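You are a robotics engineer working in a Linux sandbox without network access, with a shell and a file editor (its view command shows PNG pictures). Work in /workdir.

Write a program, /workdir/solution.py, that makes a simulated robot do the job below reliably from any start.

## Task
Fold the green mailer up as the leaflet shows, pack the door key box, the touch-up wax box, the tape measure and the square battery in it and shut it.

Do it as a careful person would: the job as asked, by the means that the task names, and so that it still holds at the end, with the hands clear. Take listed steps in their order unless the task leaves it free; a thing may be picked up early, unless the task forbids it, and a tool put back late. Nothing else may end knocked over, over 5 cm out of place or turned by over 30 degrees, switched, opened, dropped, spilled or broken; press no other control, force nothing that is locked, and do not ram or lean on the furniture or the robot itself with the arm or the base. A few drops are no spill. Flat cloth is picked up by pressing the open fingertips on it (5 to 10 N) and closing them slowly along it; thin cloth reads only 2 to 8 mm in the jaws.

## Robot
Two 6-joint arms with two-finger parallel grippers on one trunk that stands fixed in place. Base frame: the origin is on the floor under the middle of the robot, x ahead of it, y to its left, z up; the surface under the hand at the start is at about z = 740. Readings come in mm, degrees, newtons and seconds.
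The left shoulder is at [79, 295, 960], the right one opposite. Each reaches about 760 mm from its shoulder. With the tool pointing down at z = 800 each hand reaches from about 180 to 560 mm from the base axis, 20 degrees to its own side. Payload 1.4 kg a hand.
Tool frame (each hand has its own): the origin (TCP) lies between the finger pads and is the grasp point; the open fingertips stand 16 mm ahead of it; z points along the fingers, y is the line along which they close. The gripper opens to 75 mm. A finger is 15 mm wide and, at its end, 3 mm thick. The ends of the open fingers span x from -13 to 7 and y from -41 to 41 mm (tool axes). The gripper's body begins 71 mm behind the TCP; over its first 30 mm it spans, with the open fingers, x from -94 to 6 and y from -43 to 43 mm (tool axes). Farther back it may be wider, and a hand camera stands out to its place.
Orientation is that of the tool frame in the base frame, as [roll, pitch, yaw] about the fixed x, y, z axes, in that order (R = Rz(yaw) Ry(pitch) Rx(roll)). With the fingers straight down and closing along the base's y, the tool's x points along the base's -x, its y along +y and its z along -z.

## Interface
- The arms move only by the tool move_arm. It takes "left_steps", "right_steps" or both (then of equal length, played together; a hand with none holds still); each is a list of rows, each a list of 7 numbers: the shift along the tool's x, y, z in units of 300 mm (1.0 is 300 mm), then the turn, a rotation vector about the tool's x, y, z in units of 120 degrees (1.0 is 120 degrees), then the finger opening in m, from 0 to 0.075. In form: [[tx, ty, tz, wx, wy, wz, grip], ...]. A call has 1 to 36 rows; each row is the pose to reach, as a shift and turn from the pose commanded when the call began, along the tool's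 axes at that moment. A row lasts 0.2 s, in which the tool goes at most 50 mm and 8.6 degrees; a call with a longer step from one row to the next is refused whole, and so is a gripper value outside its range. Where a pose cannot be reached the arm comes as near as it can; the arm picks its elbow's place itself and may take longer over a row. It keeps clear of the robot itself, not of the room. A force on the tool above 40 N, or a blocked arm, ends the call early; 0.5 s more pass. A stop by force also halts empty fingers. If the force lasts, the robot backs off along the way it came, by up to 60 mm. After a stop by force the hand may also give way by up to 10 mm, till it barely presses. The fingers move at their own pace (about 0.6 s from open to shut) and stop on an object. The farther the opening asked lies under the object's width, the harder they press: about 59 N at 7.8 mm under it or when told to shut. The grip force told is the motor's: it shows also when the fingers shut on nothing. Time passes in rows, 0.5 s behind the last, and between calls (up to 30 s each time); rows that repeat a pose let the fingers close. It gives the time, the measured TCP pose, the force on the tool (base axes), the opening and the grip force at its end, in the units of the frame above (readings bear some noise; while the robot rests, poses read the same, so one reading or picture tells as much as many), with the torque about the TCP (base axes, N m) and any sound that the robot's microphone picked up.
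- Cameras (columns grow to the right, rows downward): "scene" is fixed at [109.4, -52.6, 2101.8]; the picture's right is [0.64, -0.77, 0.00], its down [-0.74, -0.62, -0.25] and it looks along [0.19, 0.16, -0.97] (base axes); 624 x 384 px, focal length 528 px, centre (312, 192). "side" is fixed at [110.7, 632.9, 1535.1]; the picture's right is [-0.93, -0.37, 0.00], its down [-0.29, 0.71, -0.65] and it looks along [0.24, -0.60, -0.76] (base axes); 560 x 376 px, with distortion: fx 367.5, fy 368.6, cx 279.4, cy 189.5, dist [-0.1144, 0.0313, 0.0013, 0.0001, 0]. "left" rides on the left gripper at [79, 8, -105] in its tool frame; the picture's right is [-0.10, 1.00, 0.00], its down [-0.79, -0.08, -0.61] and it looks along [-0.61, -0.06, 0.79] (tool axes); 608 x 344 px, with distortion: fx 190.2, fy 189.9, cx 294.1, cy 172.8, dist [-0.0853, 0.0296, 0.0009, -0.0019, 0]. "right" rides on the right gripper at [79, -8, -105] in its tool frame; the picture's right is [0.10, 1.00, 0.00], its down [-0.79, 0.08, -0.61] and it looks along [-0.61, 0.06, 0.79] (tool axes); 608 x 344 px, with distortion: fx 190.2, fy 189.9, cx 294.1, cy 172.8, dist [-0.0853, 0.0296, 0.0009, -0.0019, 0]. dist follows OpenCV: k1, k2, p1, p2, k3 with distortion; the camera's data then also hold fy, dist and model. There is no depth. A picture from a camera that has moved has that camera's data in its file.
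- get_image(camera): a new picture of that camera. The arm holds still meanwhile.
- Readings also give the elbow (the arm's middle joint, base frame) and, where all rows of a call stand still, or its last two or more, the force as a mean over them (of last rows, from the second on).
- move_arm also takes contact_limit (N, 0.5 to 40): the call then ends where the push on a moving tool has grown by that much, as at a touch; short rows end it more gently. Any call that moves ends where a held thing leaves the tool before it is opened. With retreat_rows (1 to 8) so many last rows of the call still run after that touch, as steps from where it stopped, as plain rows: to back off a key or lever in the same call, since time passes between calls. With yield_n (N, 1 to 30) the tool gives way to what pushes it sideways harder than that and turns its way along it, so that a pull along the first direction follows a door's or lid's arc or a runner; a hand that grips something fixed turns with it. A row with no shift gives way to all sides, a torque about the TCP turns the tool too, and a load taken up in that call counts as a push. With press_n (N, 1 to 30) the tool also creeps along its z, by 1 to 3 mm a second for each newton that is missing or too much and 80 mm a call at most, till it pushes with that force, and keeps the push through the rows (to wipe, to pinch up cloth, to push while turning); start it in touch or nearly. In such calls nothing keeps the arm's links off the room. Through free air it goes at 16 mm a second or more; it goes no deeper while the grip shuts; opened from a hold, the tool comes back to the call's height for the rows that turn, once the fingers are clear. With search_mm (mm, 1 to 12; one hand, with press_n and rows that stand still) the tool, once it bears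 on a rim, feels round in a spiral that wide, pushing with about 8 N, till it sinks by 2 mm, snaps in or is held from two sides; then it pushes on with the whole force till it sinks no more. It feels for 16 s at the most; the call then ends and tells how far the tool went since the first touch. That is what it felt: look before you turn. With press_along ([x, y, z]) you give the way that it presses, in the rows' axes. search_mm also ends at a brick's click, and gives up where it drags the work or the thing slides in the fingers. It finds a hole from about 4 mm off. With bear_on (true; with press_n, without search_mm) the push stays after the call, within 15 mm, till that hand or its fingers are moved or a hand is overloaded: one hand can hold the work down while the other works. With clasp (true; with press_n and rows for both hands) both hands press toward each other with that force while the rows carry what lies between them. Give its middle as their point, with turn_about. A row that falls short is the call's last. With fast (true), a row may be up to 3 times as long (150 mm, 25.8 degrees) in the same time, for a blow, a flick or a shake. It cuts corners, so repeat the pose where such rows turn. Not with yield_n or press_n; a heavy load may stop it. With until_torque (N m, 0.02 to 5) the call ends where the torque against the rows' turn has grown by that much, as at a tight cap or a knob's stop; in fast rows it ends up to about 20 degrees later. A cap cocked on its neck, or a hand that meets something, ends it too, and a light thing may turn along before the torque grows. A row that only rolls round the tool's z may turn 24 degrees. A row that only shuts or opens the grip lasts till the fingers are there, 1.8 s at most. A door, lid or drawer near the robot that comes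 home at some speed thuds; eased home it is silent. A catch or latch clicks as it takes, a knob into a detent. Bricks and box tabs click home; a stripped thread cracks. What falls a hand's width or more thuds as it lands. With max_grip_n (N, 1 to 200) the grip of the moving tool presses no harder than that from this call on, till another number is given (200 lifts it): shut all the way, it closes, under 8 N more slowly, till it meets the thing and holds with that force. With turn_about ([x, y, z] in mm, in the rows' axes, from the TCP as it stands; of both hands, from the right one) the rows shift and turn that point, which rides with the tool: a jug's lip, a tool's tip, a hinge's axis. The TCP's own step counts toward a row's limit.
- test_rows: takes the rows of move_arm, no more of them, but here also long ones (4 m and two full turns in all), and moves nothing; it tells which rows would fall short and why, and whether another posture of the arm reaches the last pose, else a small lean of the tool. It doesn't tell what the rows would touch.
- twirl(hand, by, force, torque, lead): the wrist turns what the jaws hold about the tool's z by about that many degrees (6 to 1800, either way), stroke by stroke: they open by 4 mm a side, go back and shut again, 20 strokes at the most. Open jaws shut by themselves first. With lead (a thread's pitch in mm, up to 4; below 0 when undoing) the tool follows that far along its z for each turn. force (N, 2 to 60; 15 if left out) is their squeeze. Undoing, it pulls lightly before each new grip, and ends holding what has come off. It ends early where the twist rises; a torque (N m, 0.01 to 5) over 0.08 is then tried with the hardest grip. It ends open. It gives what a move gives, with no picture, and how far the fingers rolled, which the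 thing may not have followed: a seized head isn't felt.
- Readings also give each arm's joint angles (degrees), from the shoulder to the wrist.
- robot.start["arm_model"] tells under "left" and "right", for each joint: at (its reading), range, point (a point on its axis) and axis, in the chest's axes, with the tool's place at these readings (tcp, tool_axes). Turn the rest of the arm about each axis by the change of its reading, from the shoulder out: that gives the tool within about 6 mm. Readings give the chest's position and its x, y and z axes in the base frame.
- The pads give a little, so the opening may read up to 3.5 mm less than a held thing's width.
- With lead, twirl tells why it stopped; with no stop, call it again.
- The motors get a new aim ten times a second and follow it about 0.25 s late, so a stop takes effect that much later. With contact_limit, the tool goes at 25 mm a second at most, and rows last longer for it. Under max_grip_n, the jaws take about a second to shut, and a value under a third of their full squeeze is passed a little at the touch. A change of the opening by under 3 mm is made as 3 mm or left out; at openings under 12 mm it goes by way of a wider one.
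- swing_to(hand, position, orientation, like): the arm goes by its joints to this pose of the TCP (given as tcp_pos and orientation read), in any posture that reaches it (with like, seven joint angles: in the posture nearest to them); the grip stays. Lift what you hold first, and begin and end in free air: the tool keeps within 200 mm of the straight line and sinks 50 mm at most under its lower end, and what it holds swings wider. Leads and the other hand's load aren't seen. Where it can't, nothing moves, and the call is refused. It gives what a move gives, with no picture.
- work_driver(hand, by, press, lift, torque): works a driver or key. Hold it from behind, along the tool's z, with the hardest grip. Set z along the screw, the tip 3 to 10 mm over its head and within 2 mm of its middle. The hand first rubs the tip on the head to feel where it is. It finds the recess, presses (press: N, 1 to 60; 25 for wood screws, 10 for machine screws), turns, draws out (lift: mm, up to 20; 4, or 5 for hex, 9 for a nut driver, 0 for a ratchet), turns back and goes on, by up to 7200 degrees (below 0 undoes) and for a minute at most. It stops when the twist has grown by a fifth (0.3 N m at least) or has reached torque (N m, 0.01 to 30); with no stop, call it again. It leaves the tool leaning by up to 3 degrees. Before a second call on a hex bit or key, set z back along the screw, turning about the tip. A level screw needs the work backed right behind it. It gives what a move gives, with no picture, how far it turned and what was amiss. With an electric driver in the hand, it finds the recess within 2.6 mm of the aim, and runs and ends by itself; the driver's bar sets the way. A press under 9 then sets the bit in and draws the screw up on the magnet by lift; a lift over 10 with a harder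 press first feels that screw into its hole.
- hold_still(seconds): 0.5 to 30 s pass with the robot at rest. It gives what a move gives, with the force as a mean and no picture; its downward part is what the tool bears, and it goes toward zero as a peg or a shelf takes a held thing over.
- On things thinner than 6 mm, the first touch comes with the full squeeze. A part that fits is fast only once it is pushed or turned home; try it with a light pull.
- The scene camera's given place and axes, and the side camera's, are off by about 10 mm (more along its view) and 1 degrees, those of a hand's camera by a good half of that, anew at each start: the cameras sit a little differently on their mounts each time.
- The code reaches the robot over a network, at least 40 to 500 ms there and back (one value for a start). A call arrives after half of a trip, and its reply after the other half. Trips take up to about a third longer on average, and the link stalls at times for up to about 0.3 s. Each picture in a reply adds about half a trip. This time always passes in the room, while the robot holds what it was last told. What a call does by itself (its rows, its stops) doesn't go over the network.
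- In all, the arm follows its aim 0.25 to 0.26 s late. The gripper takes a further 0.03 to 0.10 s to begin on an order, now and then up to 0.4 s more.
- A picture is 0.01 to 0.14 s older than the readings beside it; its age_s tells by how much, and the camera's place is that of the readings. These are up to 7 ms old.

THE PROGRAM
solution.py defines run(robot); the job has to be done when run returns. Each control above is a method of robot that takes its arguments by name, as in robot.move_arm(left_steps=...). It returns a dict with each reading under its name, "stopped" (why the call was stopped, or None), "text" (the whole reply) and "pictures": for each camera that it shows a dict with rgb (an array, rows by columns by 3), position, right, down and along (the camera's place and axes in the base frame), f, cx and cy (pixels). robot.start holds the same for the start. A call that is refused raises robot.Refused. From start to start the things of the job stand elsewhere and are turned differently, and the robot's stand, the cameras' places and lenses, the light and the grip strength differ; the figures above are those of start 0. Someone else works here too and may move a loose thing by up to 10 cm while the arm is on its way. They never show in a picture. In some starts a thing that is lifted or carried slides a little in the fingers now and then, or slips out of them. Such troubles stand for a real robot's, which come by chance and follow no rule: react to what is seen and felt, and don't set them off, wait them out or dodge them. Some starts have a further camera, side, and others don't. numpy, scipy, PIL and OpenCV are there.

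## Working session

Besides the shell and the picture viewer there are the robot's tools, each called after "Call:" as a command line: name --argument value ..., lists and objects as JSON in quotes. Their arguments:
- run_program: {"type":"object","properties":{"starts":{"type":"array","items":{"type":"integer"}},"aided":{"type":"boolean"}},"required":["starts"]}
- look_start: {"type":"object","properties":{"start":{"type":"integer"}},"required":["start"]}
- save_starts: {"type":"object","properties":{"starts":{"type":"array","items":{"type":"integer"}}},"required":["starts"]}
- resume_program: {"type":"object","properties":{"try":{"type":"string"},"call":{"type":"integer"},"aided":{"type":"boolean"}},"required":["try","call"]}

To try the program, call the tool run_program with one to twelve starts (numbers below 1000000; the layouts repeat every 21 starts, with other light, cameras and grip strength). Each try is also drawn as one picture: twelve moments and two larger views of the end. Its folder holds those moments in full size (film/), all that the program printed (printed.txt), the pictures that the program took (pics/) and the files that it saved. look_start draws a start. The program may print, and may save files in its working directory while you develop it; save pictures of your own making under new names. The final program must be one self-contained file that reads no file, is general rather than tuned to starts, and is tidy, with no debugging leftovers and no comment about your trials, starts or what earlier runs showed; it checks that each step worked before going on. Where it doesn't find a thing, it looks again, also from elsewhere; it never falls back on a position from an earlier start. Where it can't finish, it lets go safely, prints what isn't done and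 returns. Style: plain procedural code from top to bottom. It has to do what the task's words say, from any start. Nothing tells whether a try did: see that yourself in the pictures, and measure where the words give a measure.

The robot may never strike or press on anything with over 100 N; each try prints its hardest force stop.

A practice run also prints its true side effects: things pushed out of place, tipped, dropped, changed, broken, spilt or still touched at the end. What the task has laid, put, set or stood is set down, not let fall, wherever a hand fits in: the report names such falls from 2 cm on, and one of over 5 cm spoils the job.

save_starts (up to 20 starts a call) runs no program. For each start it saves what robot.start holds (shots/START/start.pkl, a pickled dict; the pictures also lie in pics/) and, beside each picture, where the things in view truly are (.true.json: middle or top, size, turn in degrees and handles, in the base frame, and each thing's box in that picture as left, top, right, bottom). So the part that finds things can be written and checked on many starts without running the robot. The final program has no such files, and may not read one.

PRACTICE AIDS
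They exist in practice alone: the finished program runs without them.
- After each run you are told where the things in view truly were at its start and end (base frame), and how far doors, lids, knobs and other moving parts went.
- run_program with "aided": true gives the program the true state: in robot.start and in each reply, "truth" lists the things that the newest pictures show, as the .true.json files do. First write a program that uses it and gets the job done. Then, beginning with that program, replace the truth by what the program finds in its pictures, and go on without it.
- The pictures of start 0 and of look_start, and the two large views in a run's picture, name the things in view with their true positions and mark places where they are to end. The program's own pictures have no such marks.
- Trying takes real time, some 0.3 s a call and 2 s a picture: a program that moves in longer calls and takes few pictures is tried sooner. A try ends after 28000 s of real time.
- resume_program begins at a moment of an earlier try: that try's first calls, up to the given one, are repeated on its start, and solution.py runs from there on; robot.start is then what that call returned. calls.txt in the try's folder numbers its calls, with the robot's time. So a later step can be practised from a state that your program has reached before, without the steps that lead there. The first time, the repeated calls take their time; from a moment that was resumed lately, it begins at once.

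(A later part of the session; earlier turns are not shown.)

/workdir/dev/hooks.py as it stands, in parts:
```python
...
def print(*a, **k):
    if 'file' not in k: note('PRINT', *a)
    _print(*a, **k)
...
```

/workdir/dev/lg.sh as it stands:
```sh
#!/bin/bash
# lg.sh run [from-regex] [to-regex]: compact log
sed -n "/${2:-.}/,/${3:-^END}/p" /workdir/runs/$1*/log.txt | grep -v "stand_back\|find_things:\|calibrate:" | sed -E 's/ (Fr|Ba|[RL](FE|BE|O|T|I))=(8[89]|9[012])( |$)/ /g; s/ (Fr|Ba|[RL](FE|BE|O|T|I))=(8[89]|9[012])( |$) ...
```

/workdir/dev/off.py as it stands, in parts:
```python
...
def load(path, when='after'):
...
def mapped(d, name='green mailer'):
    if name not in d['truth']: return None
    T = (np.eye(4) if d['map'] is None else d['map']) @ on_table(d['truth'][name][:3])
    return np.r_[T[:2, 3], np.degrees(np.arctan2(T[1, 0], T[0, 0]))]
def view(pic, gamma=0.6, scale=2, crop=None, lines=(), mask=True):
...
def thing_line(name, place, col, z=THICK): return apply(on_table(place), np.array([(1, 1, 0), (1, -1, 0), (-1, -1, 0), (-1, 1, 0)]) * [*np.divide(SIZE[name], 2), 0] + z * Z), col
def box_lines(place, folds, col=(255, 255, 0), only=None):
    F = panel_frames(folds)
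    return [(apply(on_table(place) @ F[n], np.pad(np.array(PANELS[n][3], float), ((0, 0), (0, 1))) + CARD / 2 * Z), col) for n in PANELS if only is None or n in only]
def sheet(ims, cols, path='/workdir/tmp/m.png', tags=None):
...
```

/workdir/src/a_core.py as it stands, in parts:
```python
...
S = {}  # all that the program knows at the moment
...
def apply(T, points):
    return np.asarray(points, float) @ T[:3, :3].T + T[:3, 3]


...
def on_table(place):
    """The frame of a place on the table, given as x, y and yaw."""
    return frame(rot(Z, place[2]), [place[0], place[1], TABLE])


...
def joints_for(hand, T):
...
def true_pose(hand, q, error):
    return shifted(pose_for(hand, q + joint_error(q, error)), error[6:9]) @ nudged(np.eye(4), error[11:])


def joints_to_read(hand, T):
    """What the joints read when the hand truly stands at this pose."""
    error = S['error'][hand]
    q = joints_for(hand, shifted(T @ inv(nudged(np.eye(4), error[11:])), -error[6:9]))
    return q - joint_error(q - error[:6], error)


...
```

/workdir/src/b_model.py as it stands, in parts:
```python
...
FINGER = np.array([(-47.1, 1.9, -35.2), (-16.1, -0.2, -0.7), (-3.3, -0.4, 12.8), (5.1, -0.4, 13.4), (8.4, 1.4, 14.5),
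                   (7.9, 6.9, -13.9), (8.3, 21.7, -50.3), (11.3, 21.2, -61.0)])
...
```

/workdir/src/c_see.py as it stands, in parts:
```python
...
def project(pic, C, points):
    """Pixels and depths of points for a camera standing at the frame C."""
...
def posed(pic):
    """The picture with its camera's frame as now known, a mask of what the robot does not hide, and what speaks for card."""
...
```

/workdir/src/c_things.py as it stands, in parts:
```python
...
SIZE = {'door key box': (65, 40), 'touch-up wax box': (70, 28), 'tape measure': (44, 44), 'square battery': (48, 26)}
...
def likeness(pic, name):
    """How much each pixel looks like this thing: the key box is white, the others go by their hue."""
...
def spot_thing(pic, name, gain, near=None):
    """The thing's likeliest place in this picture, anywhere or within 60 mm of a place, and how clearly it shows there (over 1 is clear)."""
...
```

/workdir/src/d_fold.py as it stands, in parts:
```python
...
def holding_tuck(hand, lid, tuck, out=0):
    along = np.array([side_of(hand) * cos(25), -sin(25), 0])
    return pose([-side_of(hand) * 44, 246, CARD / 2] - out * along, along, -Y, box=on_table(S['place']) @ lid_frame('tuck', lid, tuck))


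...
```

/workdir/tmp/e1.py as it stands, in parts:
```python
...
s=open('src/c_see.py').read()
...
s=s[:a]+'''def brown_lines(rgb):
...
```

```bash
cd /workdir; W=170 dev/lg.sh 053_start14 "ATTEMPT folding the tuck" | sed -E 's/ [RL](T|I|FE|BE|O)=[0-9\/]+//g' | grep -v "take_front\|release_front\|fold_wing" | head -52; grep -h -A3 "ATTEMPT laying" runs/053_start7/log.txt | head -2; grep -B3 -A6 STOP runs/053_start7/log.txt | cut -c1-200 | head -14
```

```text
ATTEMPT folding the tuck flap call 435 t937
441 t950 slide_mailer:5 r(54,-43,39) w2 F(2,-6,2) box(388,2,-90)
SURVEY 444 (387,1,-90) err [-1.2 -0.6 -0.2] Fr=90/90 Ba=90/90 cpu 0.7
445 t957 crease_tuck:1 l(-109,53,213) w51 F(-2,7,0) box(388,1,-90)
446 t959 crease_tuck:2 l(-52,50,193) w51 F(-1,2,3) box(388,1,-90)
447 t961 crease_tuck:3 l(-52,54,194) w2 F(-1,-7,0) box(388,1,-90)
449 t970 crease_tuck:6 l(-52,54,167) w2 F(-6,-1,5) box(388,1,-90) Li=-10 Tu=89
450 t973 crease_tuck:7 l(-52,20,186) w2 F(1,6,0) box(388,1,-90) Li=6 Tu=40
451 t974 crease_tuck:8 l(-53,25,191) w24 F(-1,-4,0) box(388,1,-90) Tu=41
452 t976 crease_tuck:9 l(-120,9,217) w24 F(2,4,0) box(388,1,-90)
SURVEY 457 (387,2,-90) err [-1.   0.8 -0. ] Fr=90/91 Ba=90/91 Tu=40 cpu 0.9
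ATTEMPT folding the left wing call 457 t985
SURVEY 465 (390,1,-90) err [0.3 0.3 0.3] Fr=90/91 Ba=90/89 Tu=40 LW=99 cpu 1.0
ATTEMPT folding the right wing call 465 t1015
SURVEY 472 (389,2,-91) err [-1.5  0.  -0.2] Tu=40/41 LW=99/88 cpu 1.1
478 t1039 slide_mailer:5 l(-42,-51,39) w2 F(-3,-6,1) box(391,-2,-91) LW=88
SURVEY 481 (391,-2,-91) err [ 0.  -0.3  0.2] Fr=90/90 Ba=90/89 Tu=40 LW=99/88 cpu 0.6
SURVEY 489 (391,-2,-91) err [-0.5  0.1 -0.2] Fr=90/90 Ba=90/89 Tu=40 RW=95 LW=99/88 cpu 1.1
ATTEMPT shutting the lid call 489 t1071
SURVEY 496 (389,-1,-91) err [-2.   1.1 -0.3] Tu=40/41 RW=95/92 LW=99/88 cpu 1.2
497 t1088 press_tuck:6 r(155,31,225) w60 F(-1,7,2) box(391,-2,-91) Tu=41 RW=92 LW=88
498 t1091 press_tuck:7 r(5,60,222) w60 F(5,-8,-3) box(391,-2,-91) Tu=41 RW=92 LW=88
GLANCE 501 (392,-3,-91) err [ 0.4 -1.  -0.3] Li=-1/-1 Tu=44/41
502 t1095 press_tuck:10 r(9,56,199) w60 F(-4,7,1) box(391,-2,-91) Tu=46 RW=92 LW=88
503 t1097 press_tuck:12 r(9,52,179) w60 F(1,0,3) box(391,-2,-91) Tu=45 RW=92 LW=88
504 t1098 press_tuck:12 r(16,46,159) w57 F(0,0,2) box(391,-2,-91) Tu=45 RW=92 LW=88
505 t1100 press_tuck:12 r(16,41,146) w53 F(0,0,2) box(391,-2,-91) Tu=45 RW=92 LW=88
GLANCE 508 (392,-3,-91) err [ 0.6 -1.1 -0.2] Li=-2/-1 Tu=43/45
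PRINT Trouble with shutting the lid: the finger missed the tuck flap.
509 t1104 let_go:12 r(16,41,145) w69 F(1,-2,1) box(391,-2,-91) Tu=45 RW=92 LW=88
510 t1107 let_go:13 r(52,39,267) w69 F(3,-9,-5) box(391,-2,-91) Tu=45 RW=92 LW=88
SURVEY 514 (390,-1,-91) err [-1.4  0.5 -0.4] Tu=129/45 RW=95/92 LW=99/88 cpu 1.8
515 t1118 press_tuck:6 r(156,32,225) w60 F(-2,6,2) box(391,-2,-91) Tu=45 RW=92 LW=88
516 t1120 press_tuck:7 r(6,59,221) w60 F(6,-9,-3) box(391,-2,-91) Tu=45 RW=92 LW=88
GLANCE 519 (395,-2,-91) err [ 3.5 -0.4 -0.1] Li=-0/-1 Tu=42/45
520 t1125 press_tuck:10 r(8,53,202) w60 F(-4,7,4) box(391,-2,-91) Tu=62 RW=92 LW=88
521 t1126 press_tuck:12 r(8,51,185) w60 F(0,0,6) box(391,-2,-91)^4/4 Tu=82 RW=92 LW=88
522 t1128 press_tuck:12 r(12,43,165) w57 F(-1,0,6) box(391,-2,-91) Tu=100 RW=92 LW=88
523 t1129 press_tuck:12 r(11,37,153) w51 F(1,-1,5) box(391,-2,-91) Tu=111 RW=92 LW=88
GLANCE 526 (393,-3,-91) err [ 1.3 -1.2 -0.1] Li=-1/1 Tu=113/114
527 t1134 shut_lid:5 r(11,38,148) w39 F(-1,-1,5) box(391,-2,-91) Tu=119 RW=92 LW=88
528 t1134 shut_lid:5 r(11,37,140) w33 F(-2,3,5) box(391,-2,-91) Li=3 Tu=132 RW=92 LW=88
529 t1136 shut_lid:5 r(9,33,138) w26 F(-3,6,3) box(391,-2,-91) Li=6 Tu=140 RW=92 LW=88
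530 t1138 shut_lid:5 r(9,18,134) w27/4 F(-1,7,4) box(391,-2,-91) Li=14 Tu=138 RW=92 LW=88
531 t1139 shut_lid:5 r(9,1,124) w27/3 F(-2,5,3) box(391,-2,-91) Li=29 Tu=137 RW=92 LW=88
532 t1141 shut_lid:5 r(8,-15,102) w27/4 F(-2,3,2) box(391,-2,-91) Li=50 Tu=138 RW=92 LW=88
533 t1142 shut_lid:5 r(9,-26,84) w27/4 F(0,1,5) box(391,-2,-91) Li=66 Tu=136 RW=92 LW=88
534 t1144 shut_lid:5 r(9,-30,68) w27/3 F(0,0,5) box(391,-2,-91) Li=78 Tu=134 RW=92 LW=89
535 t1146 shut_lid:7 r(9,-33,73) w42 F(0,1,-1) box(391,-2,-91) Li=74 Tu=105 RW=92 LW=89
536 t1148 shut_lid:7 r(9,-45,72) w56 F(4,-4,3) box(380,-1,-91) Li=77 Tu=100 RW=92 LW=89
537 t1150 shut_lid:7 r(10,-51,67) w66 F(3,-3,4) box(380,-1,-91) Li=86 Tu=94 RW=92 LW=89
538 t1152 shut_lid:7 r(12,-51,61) w66 F(0,-2,14) box(380,-1,-91) Li=91 Tu=89 RW=92
ATTEMPT laying the mailer crosswise call 124 t234
  125 t240 drag_blank:18 l(-47,-72,91) w0 F(-1,0,2) r(108,77,89) w0 F(5,-9,-2) box(458,3,-107) 
  136 t263 drag_blank:18 l(-16,-64,93) w0 F(0,0,3) r(43,136,91) w0 F(9,-4,-1) box(416,36,-142) 
  137 t265 drag_blank:19 l(-17,-65,25) w0 F(0,0,2) r(44,138,22) w0 F(0,0,2) box(416,36,-142) 
  139 t268 drag_blank:21 l(-20,-62,2) w0 F(-1,2,12) r(41,141,1) w0 F(0,0,11) box(416,36,-142) 
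  140 t274 drag_blank:22 l(-33,-57,4) w0 F(-1,2,0) r(149,54,4) w0 F(1,0,2) box(399,39,-164)  STOP stopped in row 26 (right hand): the force on the tool passed its limit at 40 N (the readin
PRINT Trouble with laying the mailer crosswise: stopped in row 26 (right hand): the force on the tool passed its limit at 40 N (the readings are from after the stop); the commanded pose is now the mea
  141 t276 let_go:12 l(-33,-57,4) w0 F(-1,1,0) box(399,39,-164) 
  142 t280 let_go:13 l(-43,-75,126) w0 F(1,0,-4) box(399,39,-164) 
  143 t281 let_go:12 r(149,54,4) w0 F(0,0,2) box(399,39,-164) 
  144 t285 let_go:13 r(163,69,126) w0 F(0,-1,-3) box(399,39,-164) 
  145 t287 stand_back:4 l(-94,-167,221) w75 F(0,1,-2) r(180,194,223) w75 F(6,-5,-4) box(399,39,-164) 
```

```bash
cd /workdir; for r in 7 14 17 18 19; do echo == $r; W=120 dev/lg.sh 053_start$r "ATTEMPT closing the right" "ATTEMPT closing the left" | grep -E "right_back_wall:[45]|seat_side_wall:8|press_side_wall:4" | sed -E 's/ [RL](FE)=[0-9\/]+//g'; done
```

```text
== 7
322 t736 right_back_wall:4 r(76,50,31) w0 F(0,2,4) box(395,-1,-90) Fr=84 
323 t738 right_back_wall:5 r(73,85,38) w0 F(1,0,3) box(395,-1,-90) Fr=83 Ba=85 
332 t774 right_back_wall:4 r(77,48,29) w0 F(2,0,4) box(393,7,-90) RO=50 RT=42 RI=4
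333 t776 right_back_wall:5 r(74,85,37) w0 F(1,1,3) box(393,7,-90) Ba=85 RO=50 RT=42 RI=4
348 t805 seat_side_wall:8 r(78,-5,33) w10 F(9,-6,8) box(396,7,-88) RT=77 RI=103
349 t806 seat_side_wall:8 r(78,-4,32) w15 F(12,-5,10) box(396,7,-88) RT=88 heard: click, click
354 t819 press_side_wall:4 r(70,-4,56) w0 F(-2,0,19) box(396,6,-88) RT=94 RI=86
== 14
265 t592 right_back_wall:4 r(78,50,29) w0 F(1,0,4) box(390,-1,-91) Fr=84 Ba=93 
266 t595 right_back_wall:5 r(75,82,35) w0 F(1,0,3) box(390,-1,-91) Fr=84 Ba=85 
275 t629 right_back_wall:4 r(79,48,27) w0 F(2,1,4) box(385,5,-91) RO=50 RT=42 RI=4
276 t632 right_back_wall:5 r(75,83,34) w0 F(1,1,2) box(385,5,-91) Ba=85 RO=50 RT=42 RI=4
290 t657 seat_side_wall:8 r(82,-6,31) w11 F(10,-3,8) box(386,5,-90) RT=78 RI=102
291 t659 seat_side_wall:8 r(82,-4,31) w15 F(13,-3,8) box(387,5,-89) RT=91 heard: click, click
296 t671 press_side_wall:4 r(70,-5,58) w0 F(0,1,20) box(387,5,-89) RT=95 RI=86
== 17
254 t590 right_back_wall:4 r(77,49,29) w0 F(0,1,3) box(394,1,-91) Fr=84 
255 t593 right_back_wall:5 r(75,82,31) w0 F(-1,1,2) box(394,1,-91) Fr=82 Ba=86 
264 t628 right_back_wall:4 r(77,46,28) w0 F(1,1,3) box(388,8,-90)^3/3 RO=50 RT=43
265 t630 right_back_wall:5 r(75,81,30) w0 F(0,3,1) box(388,8,-90) Ba=86 RO=50 RT=43
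280 t660 seat_side_wall:8 r(78,-7,33) w10 F(9,-4,8) box(389,8,-89) RT=77 RI=103
281 t661 seat_side_wall:8 r(79,-5,32) w14 F(12,-5,9) box(389,8,-88) RT=91 heard: click, click
286 t673 press_side_wall:4 r(69,-7,54) w0 F(0,-2,20) box(390,8,-88) RT=95 RI=86
== 18
242 t575 right_back_wall:4 r(78,51,28) w0 F(1,1,4) box(393,1,-90) Fr=84 Ba=93 
243 t577 right_back_wall:5 r(76,83,33) w0 F(1,1,2) box(393,1,-90) Fr=83 Ba=86 
252 t613 right_back_wall:4 r(79,48,27) w0 F(2,0,5) box(388,7,-89) RO=50 RT=44
253 t615 right_back_wall:5 r(75,83,33) w0 F(1,2,3) box(388,7,-89) Ba=86 RO=49 RT=44
267 t642 seat_side_wall:8 r(80,-6,32) w10 F(10,-5,8) box(389,7,-88) RT=77 RI=103
268 t643 seat_side_wall:8 r(80,-5,31) w15 F(13,-5,10) box(390,7,-87) RT=95 RI=86 heard: click, click
273 t655 press_side_wall:4 r(69,-6,55) w0 F(-1,1,18) box(390,7,-87) RT=95 RI=86
== 19
245 t533 right_back_wall:4 r(78,51,28) w0 F(1,1,4) box(395,1,-90) Fr=84 
246 t535 right_back_wall:5 r(76,84,35) w0 F(0,0,3) box(395,0,-90) Fr=83 Ba=87 
255 t570 right_back_wall:4 r(78,52,28) w0 F(2,2,5) box(393,8,-90) RO=49 RT=45
256 t572 right_back_wall:5 r(76,85,35) w0 F(0,1,3) box(393,8,-90) Ba=87 RO=48 RT=45
271 t598 seat_side_wall:8 r(76,-6,35) w13 F(8,-2,9) box(395,8,-89) RBE=93 RT=71 RI=101
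272 t599 seat_side_wall:8 r(79,-5,35) w15 F(10,-5,11) box(395,8,-88) RT=92 heard: click, click
277 t611 press_side_wall:4 r(72,-4,56) w0 F(-1,0,20) box(395,7,-88) RT=95 RI=86
```

```bash
cd /workdir; cat > tmp/v9.py <<'E'
exec(open('/workdir/dev/off.py').read())
ims=[]
for f in ('glance_0501','glance_0508','glance_0519','glance_0526'):
    d=load('/workdir/runs/053_start14/%s.pkl'%f)
    for p in d['pics'][1:]:
        p=posed(p)
        if p['name']=='left': ims.append(view(p,scale=2,mask=False,crop=(on_table(S['place'])[:3,3]+[30,0,150],500,330),lines=box_lines(S['place'],S['folds'],only=['lid','tuck'])+[(apply(true_pose('right',d['pics'][2]['joints'],S['error']['right']),(FINGER+d['pics'][2]['width']/2*Y)*[1,s,1]),(255,0,0)) for s in (1,-1)]))
        else: ims.append(view(p,scale=1,mask=False,lines=box_lines(S['place'],S['folds'],only=['lid','tuck']))[:330,50:550])
sheet(ims,2)
E
python3 tmp/v9.py; grep -E "SHORT" runs/053_*/log.txt | cut -c1-60,100-260 | head -20; grep -h "press_tuck:10" runs/05[03]*/log.txt | cut -d' ' -f6-8,10- | sed -E 's/ [RL](T|I|FE|BE|O|W)=[0-9\/]+//g'
```

```text
runs/053_start18/log.txt:  314 t744 seat_side_wall:8 l(-73,-Fr=90 RFE=90 LFE=95 LBE=95 RO=90 LO=91 RT=94 LT=84 RI=86 LI=79 SHORT the arm would meet the other arm; short by 3.0 mm and 3.0 degrees
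r(5,58,197) w60 F(-4,7,2) Ba=89 Tu=57
r(7,59,204) w60 F(-4,5,3) Ba=89 Tu=50
r(4,60,201) w60 F(-4,6,2) Ba=89 Tu=54
r(5,56,197) w60 F(-4,10,2) Ba=89 Tu=57
r(5,58,199) w60 F(-5,8,2) Ba=89 Tu=54
r(5,63,201) w60 F(-3,7,3) Ba=89 Tu=55
r(5,57,197) w60 F(-4,8,3) Ba=89 Tu=56
r(3,59,208) w60 F(-3,5,3) Ba=89 Tu=54
r(7,60,198) w60 F(-6,8,2) Ba=89 Tu=55
r(9,56,199) w60 F(-4,7,1) Ba=89 Tu=46
r(8,53,202) w60 F(-4,7,4) Ba=89 Tu=62
r(6,58,202) w60 F(-4,6,2) Ba=89 Tu=54
r(6,55,212) w60 F(-2,3,2) Ba=89 Tu=49
r(7,-68,85) w60 F(3,-3,3) Fr=89 Li=77 Tu=100
r(6,61,203) w60 F(-4,6,2) Ba=89 Tu=54
```

View /workdir/tmp/m.png

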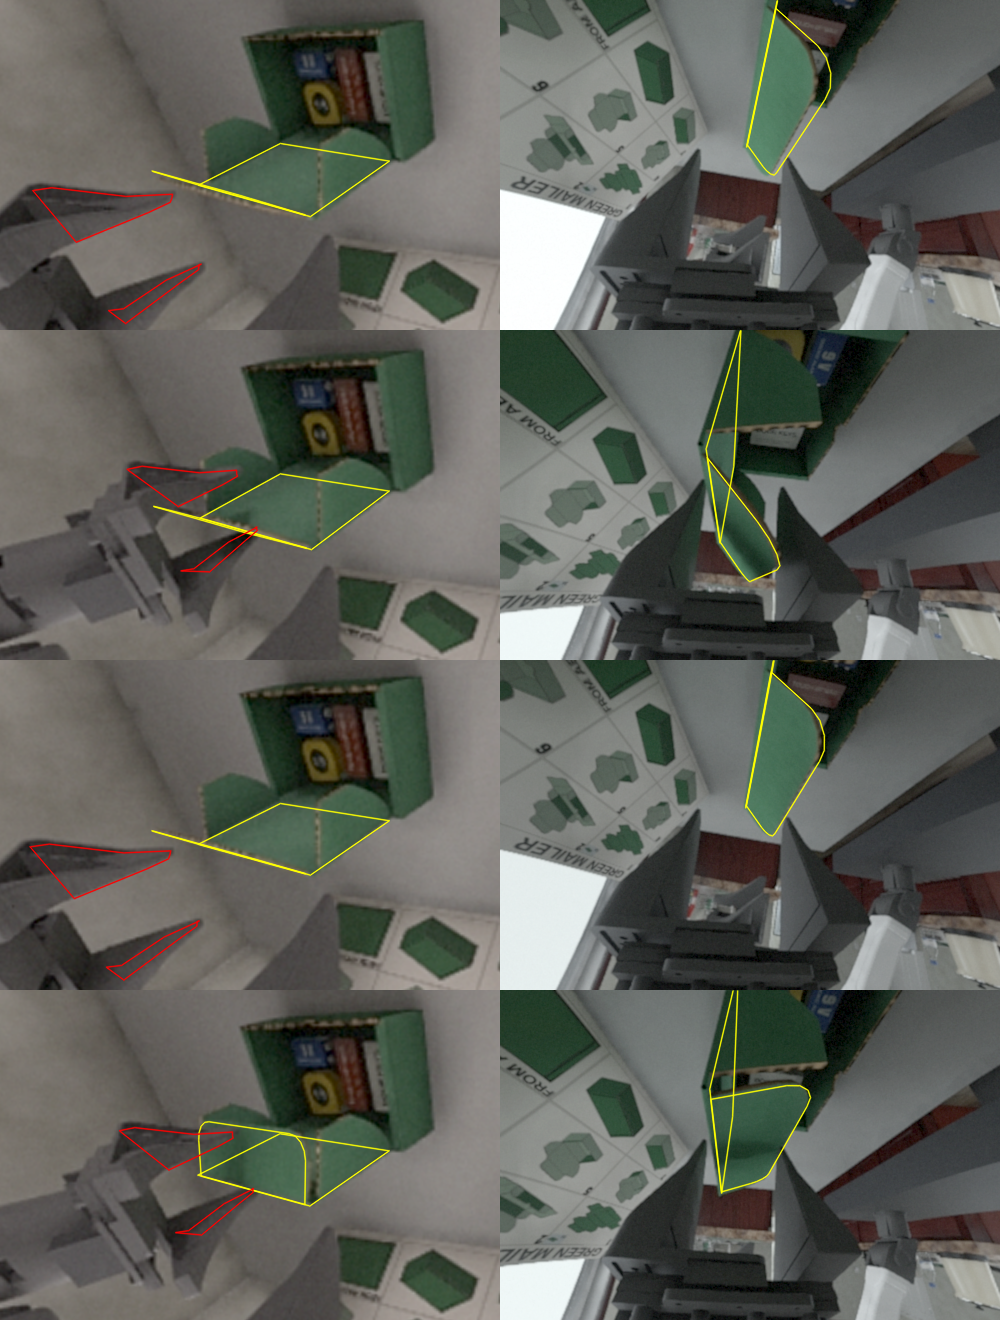

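```bash
cd /workdir; for d in runs/05[03]* runs/049*; do grep -q crease_tuck $d/log.txt && echo $d $(grep -hE "crease_tuck:[26]|crease_tuck:9" $d/log.txt | sed -E 's/ [RL](T|I|FE|BE|O|W)=[0-9\/]+//g; s/ (Fr|Ba)=[0-9]+//g; s/box[^ ]*//' | cut -d' ' -f6,9-); done; grep -E "^  4(1[5-9]|2[0-9]|3[0-5]|5[3-6]) " runs/053_start14/log.txt | cut -c1-110
```

```text
runs/050_start0 l(-43,52,199) l(-43,60,170) Li=-15 Tu=100 l(-108,12,208) Tu=55
runs/050_start10 l(-43,52,194) l(-44,59,164) Li=-12 Tu=96 l(-110,13,203) Tu=50
runs/050_start13 l(-46,52,195) l(-46,60,166) Li=-12 Tu=96 l(-109,12,207) Tu=51
runs/050_start16 l(-42,54,197) l(-43,62,167) Li=-14 Tu=98 l(-107,12,205) Tu=53
runs/050_start2 l(-44,52,197) l(-43,59,166) Li=-13 Tu=98 l(-108,13,206) Tu=53
runs/050_start20 l(-44,51,199) l(-44,58,166) Li=-15 Tu=100 l(-108,13,207) Tu=55
runs/050_start3 l(-43,51,194) l(-43,59,165) Li=-14 Tu=99 l(-109,11,205) Tu=53
runs/050_start6 l(-45,52,197) l(-45,59,167) Li=-14 Tu=100 l(-110,13,207) Tu=54
runs/050_start9 l(-44,52,197) l(-44,60,165) Li=-14 Tu=98 l(-109,13,206) Tu=52
runs/053_start14 l(-52,50,193) l(-52,54,167) Li=-10 Tu=89 l(-120,9,217)
runs/053_start18 l(-44,53,199) l(-43,59,165) Li=-15 Tu=99 l(-108,13,206) Tu=54
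runs/053_start19 l(-43,52,197) l(-43,60,164) Li=-17 Tu=101 l(-107,14,209) Tu=56
runs/053_start7 l(-44,53,198) l(-44,59,167) Li=-15 Tu=99 l(-108,12,206) Tu=54
runs/049_start1 l(-44,51,194) l(-44,59,164) Li=-12 Tu=96 l(-108,12,204) Tu=51
runs/049_start12 l(-43,51,196) l(-43,58,164) Li=-14 Tu=98 l(-108,12,205) Tu=52
runs/049_start15 l(-43,52,196) l(-43,59,165) Li=-14 Tu=98 l(-109,12,206) Tu=52
runs/049_start4 l(-42,51,199) l(-41,57,167) Li=-13 Tu=97 l(-106,10,210) Tu=53
runs/049_start7 l(-44,51,194) l(-45,60,166) Li=-14 Tu=99 l(-108,12,203) Tu=54
runs/049_start8 l(-43,51,196) l(-44,58,166) Li=-13 Tu=97 l(-109,12,205) Tu=51
  416 t908 pick_up:7 r(347,121,68) w74 F(-1,0,3) box(383,8,-93) LFE=90 RBE=90 LBE=90 LO=90 LT=93 LI=86
  418 t910 pick_up:16 r(348,122,34) w74 F(-1,0,2) box(383,8,-93) LFE=90 RBE=90 LBE=90 LO=90 LT=93 LI=86
  419 t912 pick_up:17 r(349,124,7) w74 F(-2,1,2) box(383,8,-93) LFE=90 RBE=90 LBE=90 LO=90 LT=93 LI=86
  420 t913 pick_up:18 r(350,121,7) w51 F(0,-8,1) box(383,8,-93) LFE=90 RBE=90 LBE=90 LO=90 LT=93 LI=86
  421 t914 pick_up:21 r(350,120,31) w47/21 F(-1,-1,-4) box(383,8,-93) LFE=90 RBE=90 LBE=90 LO=90 LT=93 LI=86
  422 t919 carry:4 r(279,-23,34) w47/21 F(-1,5,-2) box(383,8,-93) RFE=90 RBE=90 RO=90 LO=90 RT=94 LT=93 RI=85
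  425 t924 pack:15 r(43,-22,68) w47/22 F(2,-1,2) box(383,8,-93) Fr=89 Ba=89 RFE=90 RBE=90 RO=90 RT=94 LT=93 RI
  426 t925 put_down:2 r(45,-21,34) w47/21 F(-1,0,3) box(383,8,-93) Fr=89 Ba=89 RFE=90 RBE=90 RO=90 RT=94 RI=85
  427 t927 put_down:3 r(44,-19,17) w47/22 F(-1,0,4) box(383,8,-93) Fr=89 Ba=89 RFE=90 LFE=90 RBE=90 RO=90 RT=9
  428 t928 put_down:6 r(43,-18,15) w55 F(5,-3,1) box(383,8,-93) Fr=89 Ba=89 RFE=90 LFE=90 RBE=90 RO=90 RT=94 R
  429 t930 put_down:7 r(45,-21,36) w55 F(0,-2,-4) box(383,8,-93) Fr=89 Ba=89 RFE=90 RBE=90 RO=90 RT=94 RI=85 L
  430 t931 put_down:8 r(43,-18,91) w55 F(0,0,-3) box(383,8,-93) Fr=89 Ba=89 RFE=90 RBE=90 RO=90 RT=94 RI=85
  431 t933 pack:17 r(169,-21,121) w55 F(-5,3,0) box(383,8,-93) Fr=89 RFE=90 RBE=90 RO=90 RT=94 RI=85
  432 t937 stand_back:4 r(232,17,226) w75 F(-1,-7,-2) box(383,8,-93) LFE=90 LBE=90 RO=90 LO=90 RT=94 LT=93 LI=
  453 t981 stand_back:4 l(-234,0,232) w75 F(1,-8,-3) box(388,1,-90) Fr=91 Ba=91 RFE=90 LFE=90 RBE=90 RO=90 RT=
```

```bash
cd /workdir; grep -E "STOP|SHORT|PRINT" runs/053_start14/log.txt | cut -c1-80,150-300; grep -E "^  (3[4-9][0-9]|4[0-5][0-9]) .* l\(" runs/053_start14/log.txt | cut -c1-75 | head -60; sed -n '/^  44[0-9]/p' runs/053_start14/calls.txt | head; grep -nE "^ *44[5-9]" runs/053_start14/calls.txt | cut -c1-250
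```

```text
PRINT Trouble with putting the touch-up wax box aside: the touch-up wax box slip
PRINT Trouble with shutting the lid: the finger missed the tuck flap.
PRINT The mailer is folded, packed and shut.
  340 t761 seat_side_wall:11 l(-107,-13,101) w30 F(3,3,0) box(386,-1,-91) F
  341 t764 press_side_wall:3 l(-75,-6,78) w0 F(0,-2,4) box(386,-1,-91) Fr=9
  342 t768 press_side_wall:4 l(-73,-5,54) w0 F(1,2,18) box(386,-1,-91) Fr=8
  343 t771 press_side_wall:5 l(-174,-18,108) w0 F(1,0,-4) box(386,-1,-91) F
  344 t775 stand_back:4 l(-233,-1,219) w75 F(-1,-1,-2) box(386,-1,-91) Fr=8
  354 t796 pick_up:7 l(-413,-99,55) w75 F(-3,4,-2) box(384,1,-92) Fr=89 Ba=
  356 t798 pick_up:16 l(-413,-105,21) w64 F(1,1,2) box(384,1,-92) Fr=89 Ba=
  357 t800 pick_up:17 l(-413,-103,4) w64 F(1,-4,15) box(384,1,-92) Fr=89 Ba
  358 t802 pick_up:18 l(-418,-97,4) w40/3 F(0,-1,7) box(384,1,-92) Fr=89 Ba
  359 t803 pick_up:21 l(-417,-100,24) w40/21 F(0,0,-4) box(384,1,-92) Fr=89
  360 t808 carry:4 l(-281,-14,28) w40/21 F(0,0,2) box(384,1,-92) LFE=90 LBE
  363 t814 pack:15 l(-49,1,69) w40/21 F(-4,-5,1) box(384,1,-92) Fr=89 Ba=89
  364 t815 put_down:2 l(-49,-2,34) w40/21 F(-1,0,2) box(384,1,-92) Fr=89 Ba
  365 t817 put_down:3 l(-47,0,15) w40/21 F(0,-1,3) box(384,1,-92) Fr=89 Ba=
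  366 t818 put_down:6 l(-48,0,16) w48 F(-5,-3,1) box(383,5,-93) Fr=89 Ba=89
  367 t820 put_down:7 l(-49,1,38) w48 F(0,0,-4) box(383,5,-93) Fr=89 Ba=89 
  368 t821 put_down:8 l(-47,3,96) w48 F(-1,0,-3) box(383,5,-93) Fr=89 Ba=89
  369 t823 pack:17 l(-176,-8,119) w48 F(4,4,0) box(383,5,-93) Fr=89 LFE=90 
  370 t826 stand_back:4 l(-234,-1,221) w75 F(3,-5,-2) box(383,5,-93) LFE=90
  374 t834 pick_up:7 l(-343,-15,57) w75 F(0,5,-1) box(383,5,-93) LFE=90 RBE
  376 t837 pick_up:7 l(-318,33,60) w75 F(-1,-6,2) box(383,5,-93) LFE=90 LBE
  378 t839 pick_up:16 l(-316,30,24) w52 F(-1,0,2) box(383,5,-93) LFE=90 LBE
  379 t841 pick_up:17 l(-315,32,3) w52 F(0,-1,8) box(383,5,-93) LFE=90 LBE=
  380 t843 pick_up:18 l(-316,35,6) w28/22 F(0,-2,1) box(383,5,-93) LFE=90 L
  381 t844 pick_up:21 l(-316,35,25) w28/22 F(0,0,-4) box(383,5,-93) LFE=90 
  382 t846 carry:4 l(-283,-12,27) w28/22 F(-1,4,-2) box(383,5,-93) LFE=90 L
  385 t852 pack:15 l(-9,-2,65) w28/22 F(-3,-4,0) box(383,5,-93) Fr=89 Ba=89
  386 t853 put_down:2 l(-7,-2,31) w28/22 F(0,1,2) box(383,5,-93) Fr=89 Ba=8
  387 t855 put_down:3 l(-5,1,13) w28/22 F(0,0,3) box(383,5,-93) Fr=89 Ba=89
  388 t856 put_down:6 l(-5,2,13) w35 F(-4,-4,3) box(383,8,-93) Fr=89 Ba=89 
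  389 t858 put_down:7 l(-6,1,35) w35 F(-1,-1,-4) box(383,8,-93) Fr=89 Ba=89
  390 t859 put_down:8 l(-5,3,91) w35 F(0,-1,-4) box(383,8,-93) Fr=89 Ba=89 
  391 t862 pack:17 l(-176,-7,119) w35 F(3,4,0) box(383,8,-93) Fr=89 LFE=90 
  392 t865 stand_back:4 l(-230,-5,220) w74 F(3,-7,-3) box(383,8,-93) LFE=90
  445 t957 crease_tuck:1 l(-109,53,213) w51 F(-2,7,0) box(388,1,-90) Fr=90 
  446 t959 crease_tuck:2 l(-52,50,193) w51 F(-1,2,3) box(388,1,-90) Fr=91 B
  447 t961 crease_tuck:3 l(-52,54,194) w2 F(-1,-7,0) box(388,1,-90) Fr=91 B
  449 t970 crease_tuck:6 l(-52,54,167) w2 F(-6,-1,5) box(388,1,-90) Fr=91 L
  450 t973 crease_tuck:7 l(-52,20,186) w2 F(1,6,0) box(388,1,-90) Fr=91 Ba=
  451 t974 crease_tuck:8 l(-53,25,191) w24 F(-1,-4,0) box(388,1,-90) Fr=91 
  452 t976 crease_tuck:9 l(-120,9,217) w24 F(2,4,0) box(388,1,-90) Fr=91 Ba
  453 t981 stand_back:4 l(-234,0,232) w75 F(1,-8,-3) box(388,1,-90) Fr=91 B
  458 t991 fold_wing:6 l(-190,15,137) w0 F(1,1,2) box(388,1,-90) Fr=91 Ba=9
  459 t993 fold_wing:7 l(-114,77,105) w0 F(-2,6,-2) box(388,1,-90) Fr=91 RF
445:445 957.4 s move_arm
446:446 959.2 s move_arm
447:447 960.7 s move_arm
448:448 967.1 s move_arm
449:449 969.5 s move_arm
```

```bash
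cd /workdir; cat > tmp/q.py <<'E'
exec(open('/workdir/dev/off.py').read())
for r,f in (('053_start14','survey_0444'),('053_start19','survey_0436')):
    d=load('runs/%s/%s.pkl'%(r,f)); print(S['place'],S['error']['left'])
    for a in ((0,0,60),(0,0,0),(-10,50,0),(-20,100,0),(0,52,70)):
        T=holding_tuck('left',*a); print(a,joints_for('left',T),joints_to_read('left',T))
E
python3 tmp/q.py; sed -n 1,3p runs/053_start14/calls.txt; ls runs/053_start14 | head -5
```

```text
[387.2   0.7 -89.9] [-1.2  0.4  0.1  2.5  1.2 -0.2  2.7 -0.5  1.1 -0.  -0.3 -0.2  0.   0.1 -0.  -0.2  0. ]
(0, 0, 60) [  8.6  21.5  95.7  44.8  26.4 -70.1] [  9.8  20.6  96.5  42.1  25.3 -70. ]
(0, 0, 0) [ 16.3  22.8 101.6  24.3  29.6 -55. ] [ 17.6  21.9 102.3  21.5  28.6 -54.8]
(-10, 50, 0) [ 20.2  11.2 134.1 -25.7  40.9 -66. ] [ 21.5  10.4 134.7 -28.5  39.9 -65.8]
(-20, 100, 0) [ 22.4  34.5 147.7 -86.4  47.3 -84.8] [ 23.8  34.2 148.  -89.7  46.4 -84.6]
(0, 52, 70) [ 11.4  -4.3 152.5 -31.1  34.7 -77.6] [ 12.6  -5.2 153.  -33.7  33.7 -77.3]
[401.6  -0.9 -90.5] [ 0.7 -0.9  2.  -3.5  2.2 -1.  -2.1 -1.8  0.4  0.6  0.  -0.  -0.2  0.2 -0.1 -0.2  0.1]
(0, 0, 60) [  8.5  25.6  89.8  48.   26.2 -71.6] [  7.5  27.4  86.6  52.9  24.  -71.4]
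(0, 0, 0) [ 16.   26.5  96.   27.7  29.1 -56.7] [ 14.9  28.2  93.   32.5  26.9 -56.6]
(-10, 50, 0) [ 19.4  14.1 130.  -23.7  39.7 -67.1] [ 18.3  15.6 127.5 -19.4  37.3 -66.5]
(-20, 100, 0) [ 21.4  35.5 143.9 -83.5  45.7 -85. ] [ 20.2  36.7 141.7 -79.5  43.2 -84.1]
(0, 52, 70) [ 10.8  -0.5 148.7 -30.2  33.7 -78.6] [  9.6   1.2 146.2 -25.8  31.2 -78.1]
1 2.5 s move_arm
2 2.7 s get_image
3 4.5 s move_arm
cal_0033.pkl
calls.txt
check_0100.pkl
check_0111.pkl
check_0122.pkl
```

```bash
cd /workdir; cat > tmp/s5.py <<'E'
import os,re; os.environ['OMP_NUM_THREADS']=os.environ['OPENBLAS_NUM_THREADS']='1'
exec(open('/workdir/dev/off.py').read()); cv2.setNumThreads(1)
def one(f):
    d=load(f); n=d['name']; t=mapped(d,n); p=posed(d['pics'][-1]); per=90 if n=='tape measure' else 180
    out=[]
    for g in (4,2,1):
        c,q=spot_thing(p,n,g,d['near']); out.append((c,np.linalg.norm(q[:2]-t[:2]),(q[2]-t[2]+per/2)%per-per/2))
    return f,n,np.linalg.norm(d['near'][:2]-t[:2]),out
from multiprocessing import Pool
with Pool(2) as p: R=p.map(one,sorted(glob.glob('runs/05[03]_*/spot_*')+glob.glob('runs/049_*/spot_*')),4)
for n in SIZE:
    A=np.array([r[3] for r in R if r[1]==n and r[2]<40]); print(n,len(A),'min clear',A[...,0].min(0),'median',np.median(A[...,0],0),'err rms',np.sqrt((A[...,1]**2).mean(0)),'max',A[...,1].max(0),'ang max',np.abs(A[...,2]).max(0))
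for r in R:
    if r[2]>=40 or min(o[0] for o in r[3][:2])<1.2: print(r[0][5:],r[1],'%.0f'%r[2],np.array(r[3]).ravel())
E
python3 tmp/s5.py
```

```text
door key box 39 min clear [0.4 1.6 1.8] median [1.9 2.2 2.2] err rms [4.4 4.4 4.4] max [11.1 11.3 11.3] ang max [2.6 1.8 1.1]
touch-up wax box 46 min clear [0.7 0.3 0.3] median [3.7 3.7 2.5] err rms [6.  5.6 5.6] max [17.5 17.2 17.2] ang max [ 4.3 10.3 10.3]
tape measure 50 min clear [1.4 1.7 1.4] median [3.6 3.5 3. ] err rms [4.3 3.7 3.6] max [17.5  7.4  6.4] ang max [26.7 38.6 21.6]
square battery 47 min clear [4.9 4.4 2.3] median [6.1 5.4 3.3] err rms [4.4 5.  5.1] max [ 9.7 10.  10.2] ang max [2.8 2.2 6.7]
049_start15/spot_0447.pkl touch-up wax box 2 [ 1.6 12.  -1.9  1.1 11.3 -0.9  0.7 10.7 -0.9]
049_start4/spot_0075.pkl door key box 2 [ 0.9  2.1 -2.6  1.7  1.5 -0.6  2.1  1.2  0.4]
049_start7/spot_0382.pkl door key box 2 [1.1 5.2 1.2 1.9 5.2 0.2 2.1 5.2 0.2]
050_start10/spot_0039.pkl door key box 3 [ 0.6  1.2 -0.3  1.7  1.3 -0.3  2.1  1.3 -0.3]
050_start10/spot_0047.pkl door key box 2 [ 0.8  1.5  1.7  1.8  0.8 -0.3  2.1  1.  -0.3]
050_start10/spot_0376.pkl touch-up wax box 4 [  1.   13.6  -4.3   0.3   2.6 -10.3   0.3   2.3 -10.3]
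050_start10/spot_0378.pkl touch-up wax box 14 [ 0.7 17.5  1.6  0.5 16.7  1.6  0.3 17.2  1.7]
050_start13/spot_0403.pkl door key box 61 [ 0.6  6.1 -5.3  2.   4.3 -0.5  2.1  4.3 -0.5]
050_start6/spot_0076.pkl square battery 70 [ 4.9 15.8 -2.   5.6 15.3 -1.   3.1 15.3 -0. ]
050_start9/spot_0081.pkl touch-up wax box 4 [ 1.5 11.8  0.9  1.1 10.8 -1.1  0.7 10.4 -1.1]
050_start9/spot_0370.pkl touch-up wax box 4 [ 1.6 16.9  1.2  1.1 17.2  1.2  0.7 16.3  1.2]
053_start14/spot_0375.pkl touch-up wax box 55 [ 3.5  3.8  0.4  2.7  4.1  1.4  1.5 20.3 -0.6]
053_start17/spot_0350.pkl door key box 3 [0.4 4.6 0.8 1.6 4.2 0.8 2.  4.2 0.8]
053_start17/spot_0358.pkl door key box 2 [0.4 5.  0.8 1.7 4.7 0.8 2.  5.  0.8]
053_start17/spot_0366.pkl door key box 3 [0.5 4.9 0.8 1.7 4.7 0.8 2.1 4.6 0.8]
053_start17/spot_0374.pkl door key box 2 [0.4 5.3 0.8 1.7 4.9 0.8 2.  5.2 0.8]
053_start17/spot_0382.pkl door key box 3 [0.5 5.  0.8 1.7 4.7 1.8 2.  4.6 0.8]
053_start19/spot_0367.pkl touch-up wax box 57 [ 4.   2.9 -0.1  3.6  2.9 -0.1  0.9 20.8 27.5]
053_start7/spot_0418.pkl door key box 3 [ 1.1  6.1  0.2  1.9  6.1 -0.8  2.1  6.4 -0.8]
```

```bash
cd /workdir; cat > tmp/v9.py <<'E'
exec(open('/workdir/dev/off.py').read())
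ims=[]
for f in ('049_start15/spot_0447','050_start10/spot_0376','050_start10/spot_0378','050_start9/spot_0081','050_start9/spot_0370'):
    d=load('/workdir/runs/%s.pkl'%f); p=posed(d['pics'][-1]); n=d['name']; t=mapped(d,n); c,q=spot_thing(p,n,4,d['near'])
    cr=(np.r_[t[:2],750],400,260)
    ims.append(view(p,scale=2,crop=cr,lines=[thing_line(n,t,(0,255,0)),thing_line(n,q,(255,255,0))]))
    L=likeness(p,n)
    for g in 4,1: ims.append(view(dict(p,rgb=np.repeat(255*np.clip(g*L,0,1)[...,None],3,2)),gamma=1,scale=2,crop=cr))
    print(p['rgb'][tuple(np.round(project(p,p['camera'],np.r_[t[:2],757])[0][::-1]).astype(int))])
sheet(ims,3)
E
python3 tmp/v9.py
```

```text
[158. 133. 142.]
[197. 174. 181.]
[231. 214. 221.]
[145. 120. 129.]
[185. 147. 157.]
```

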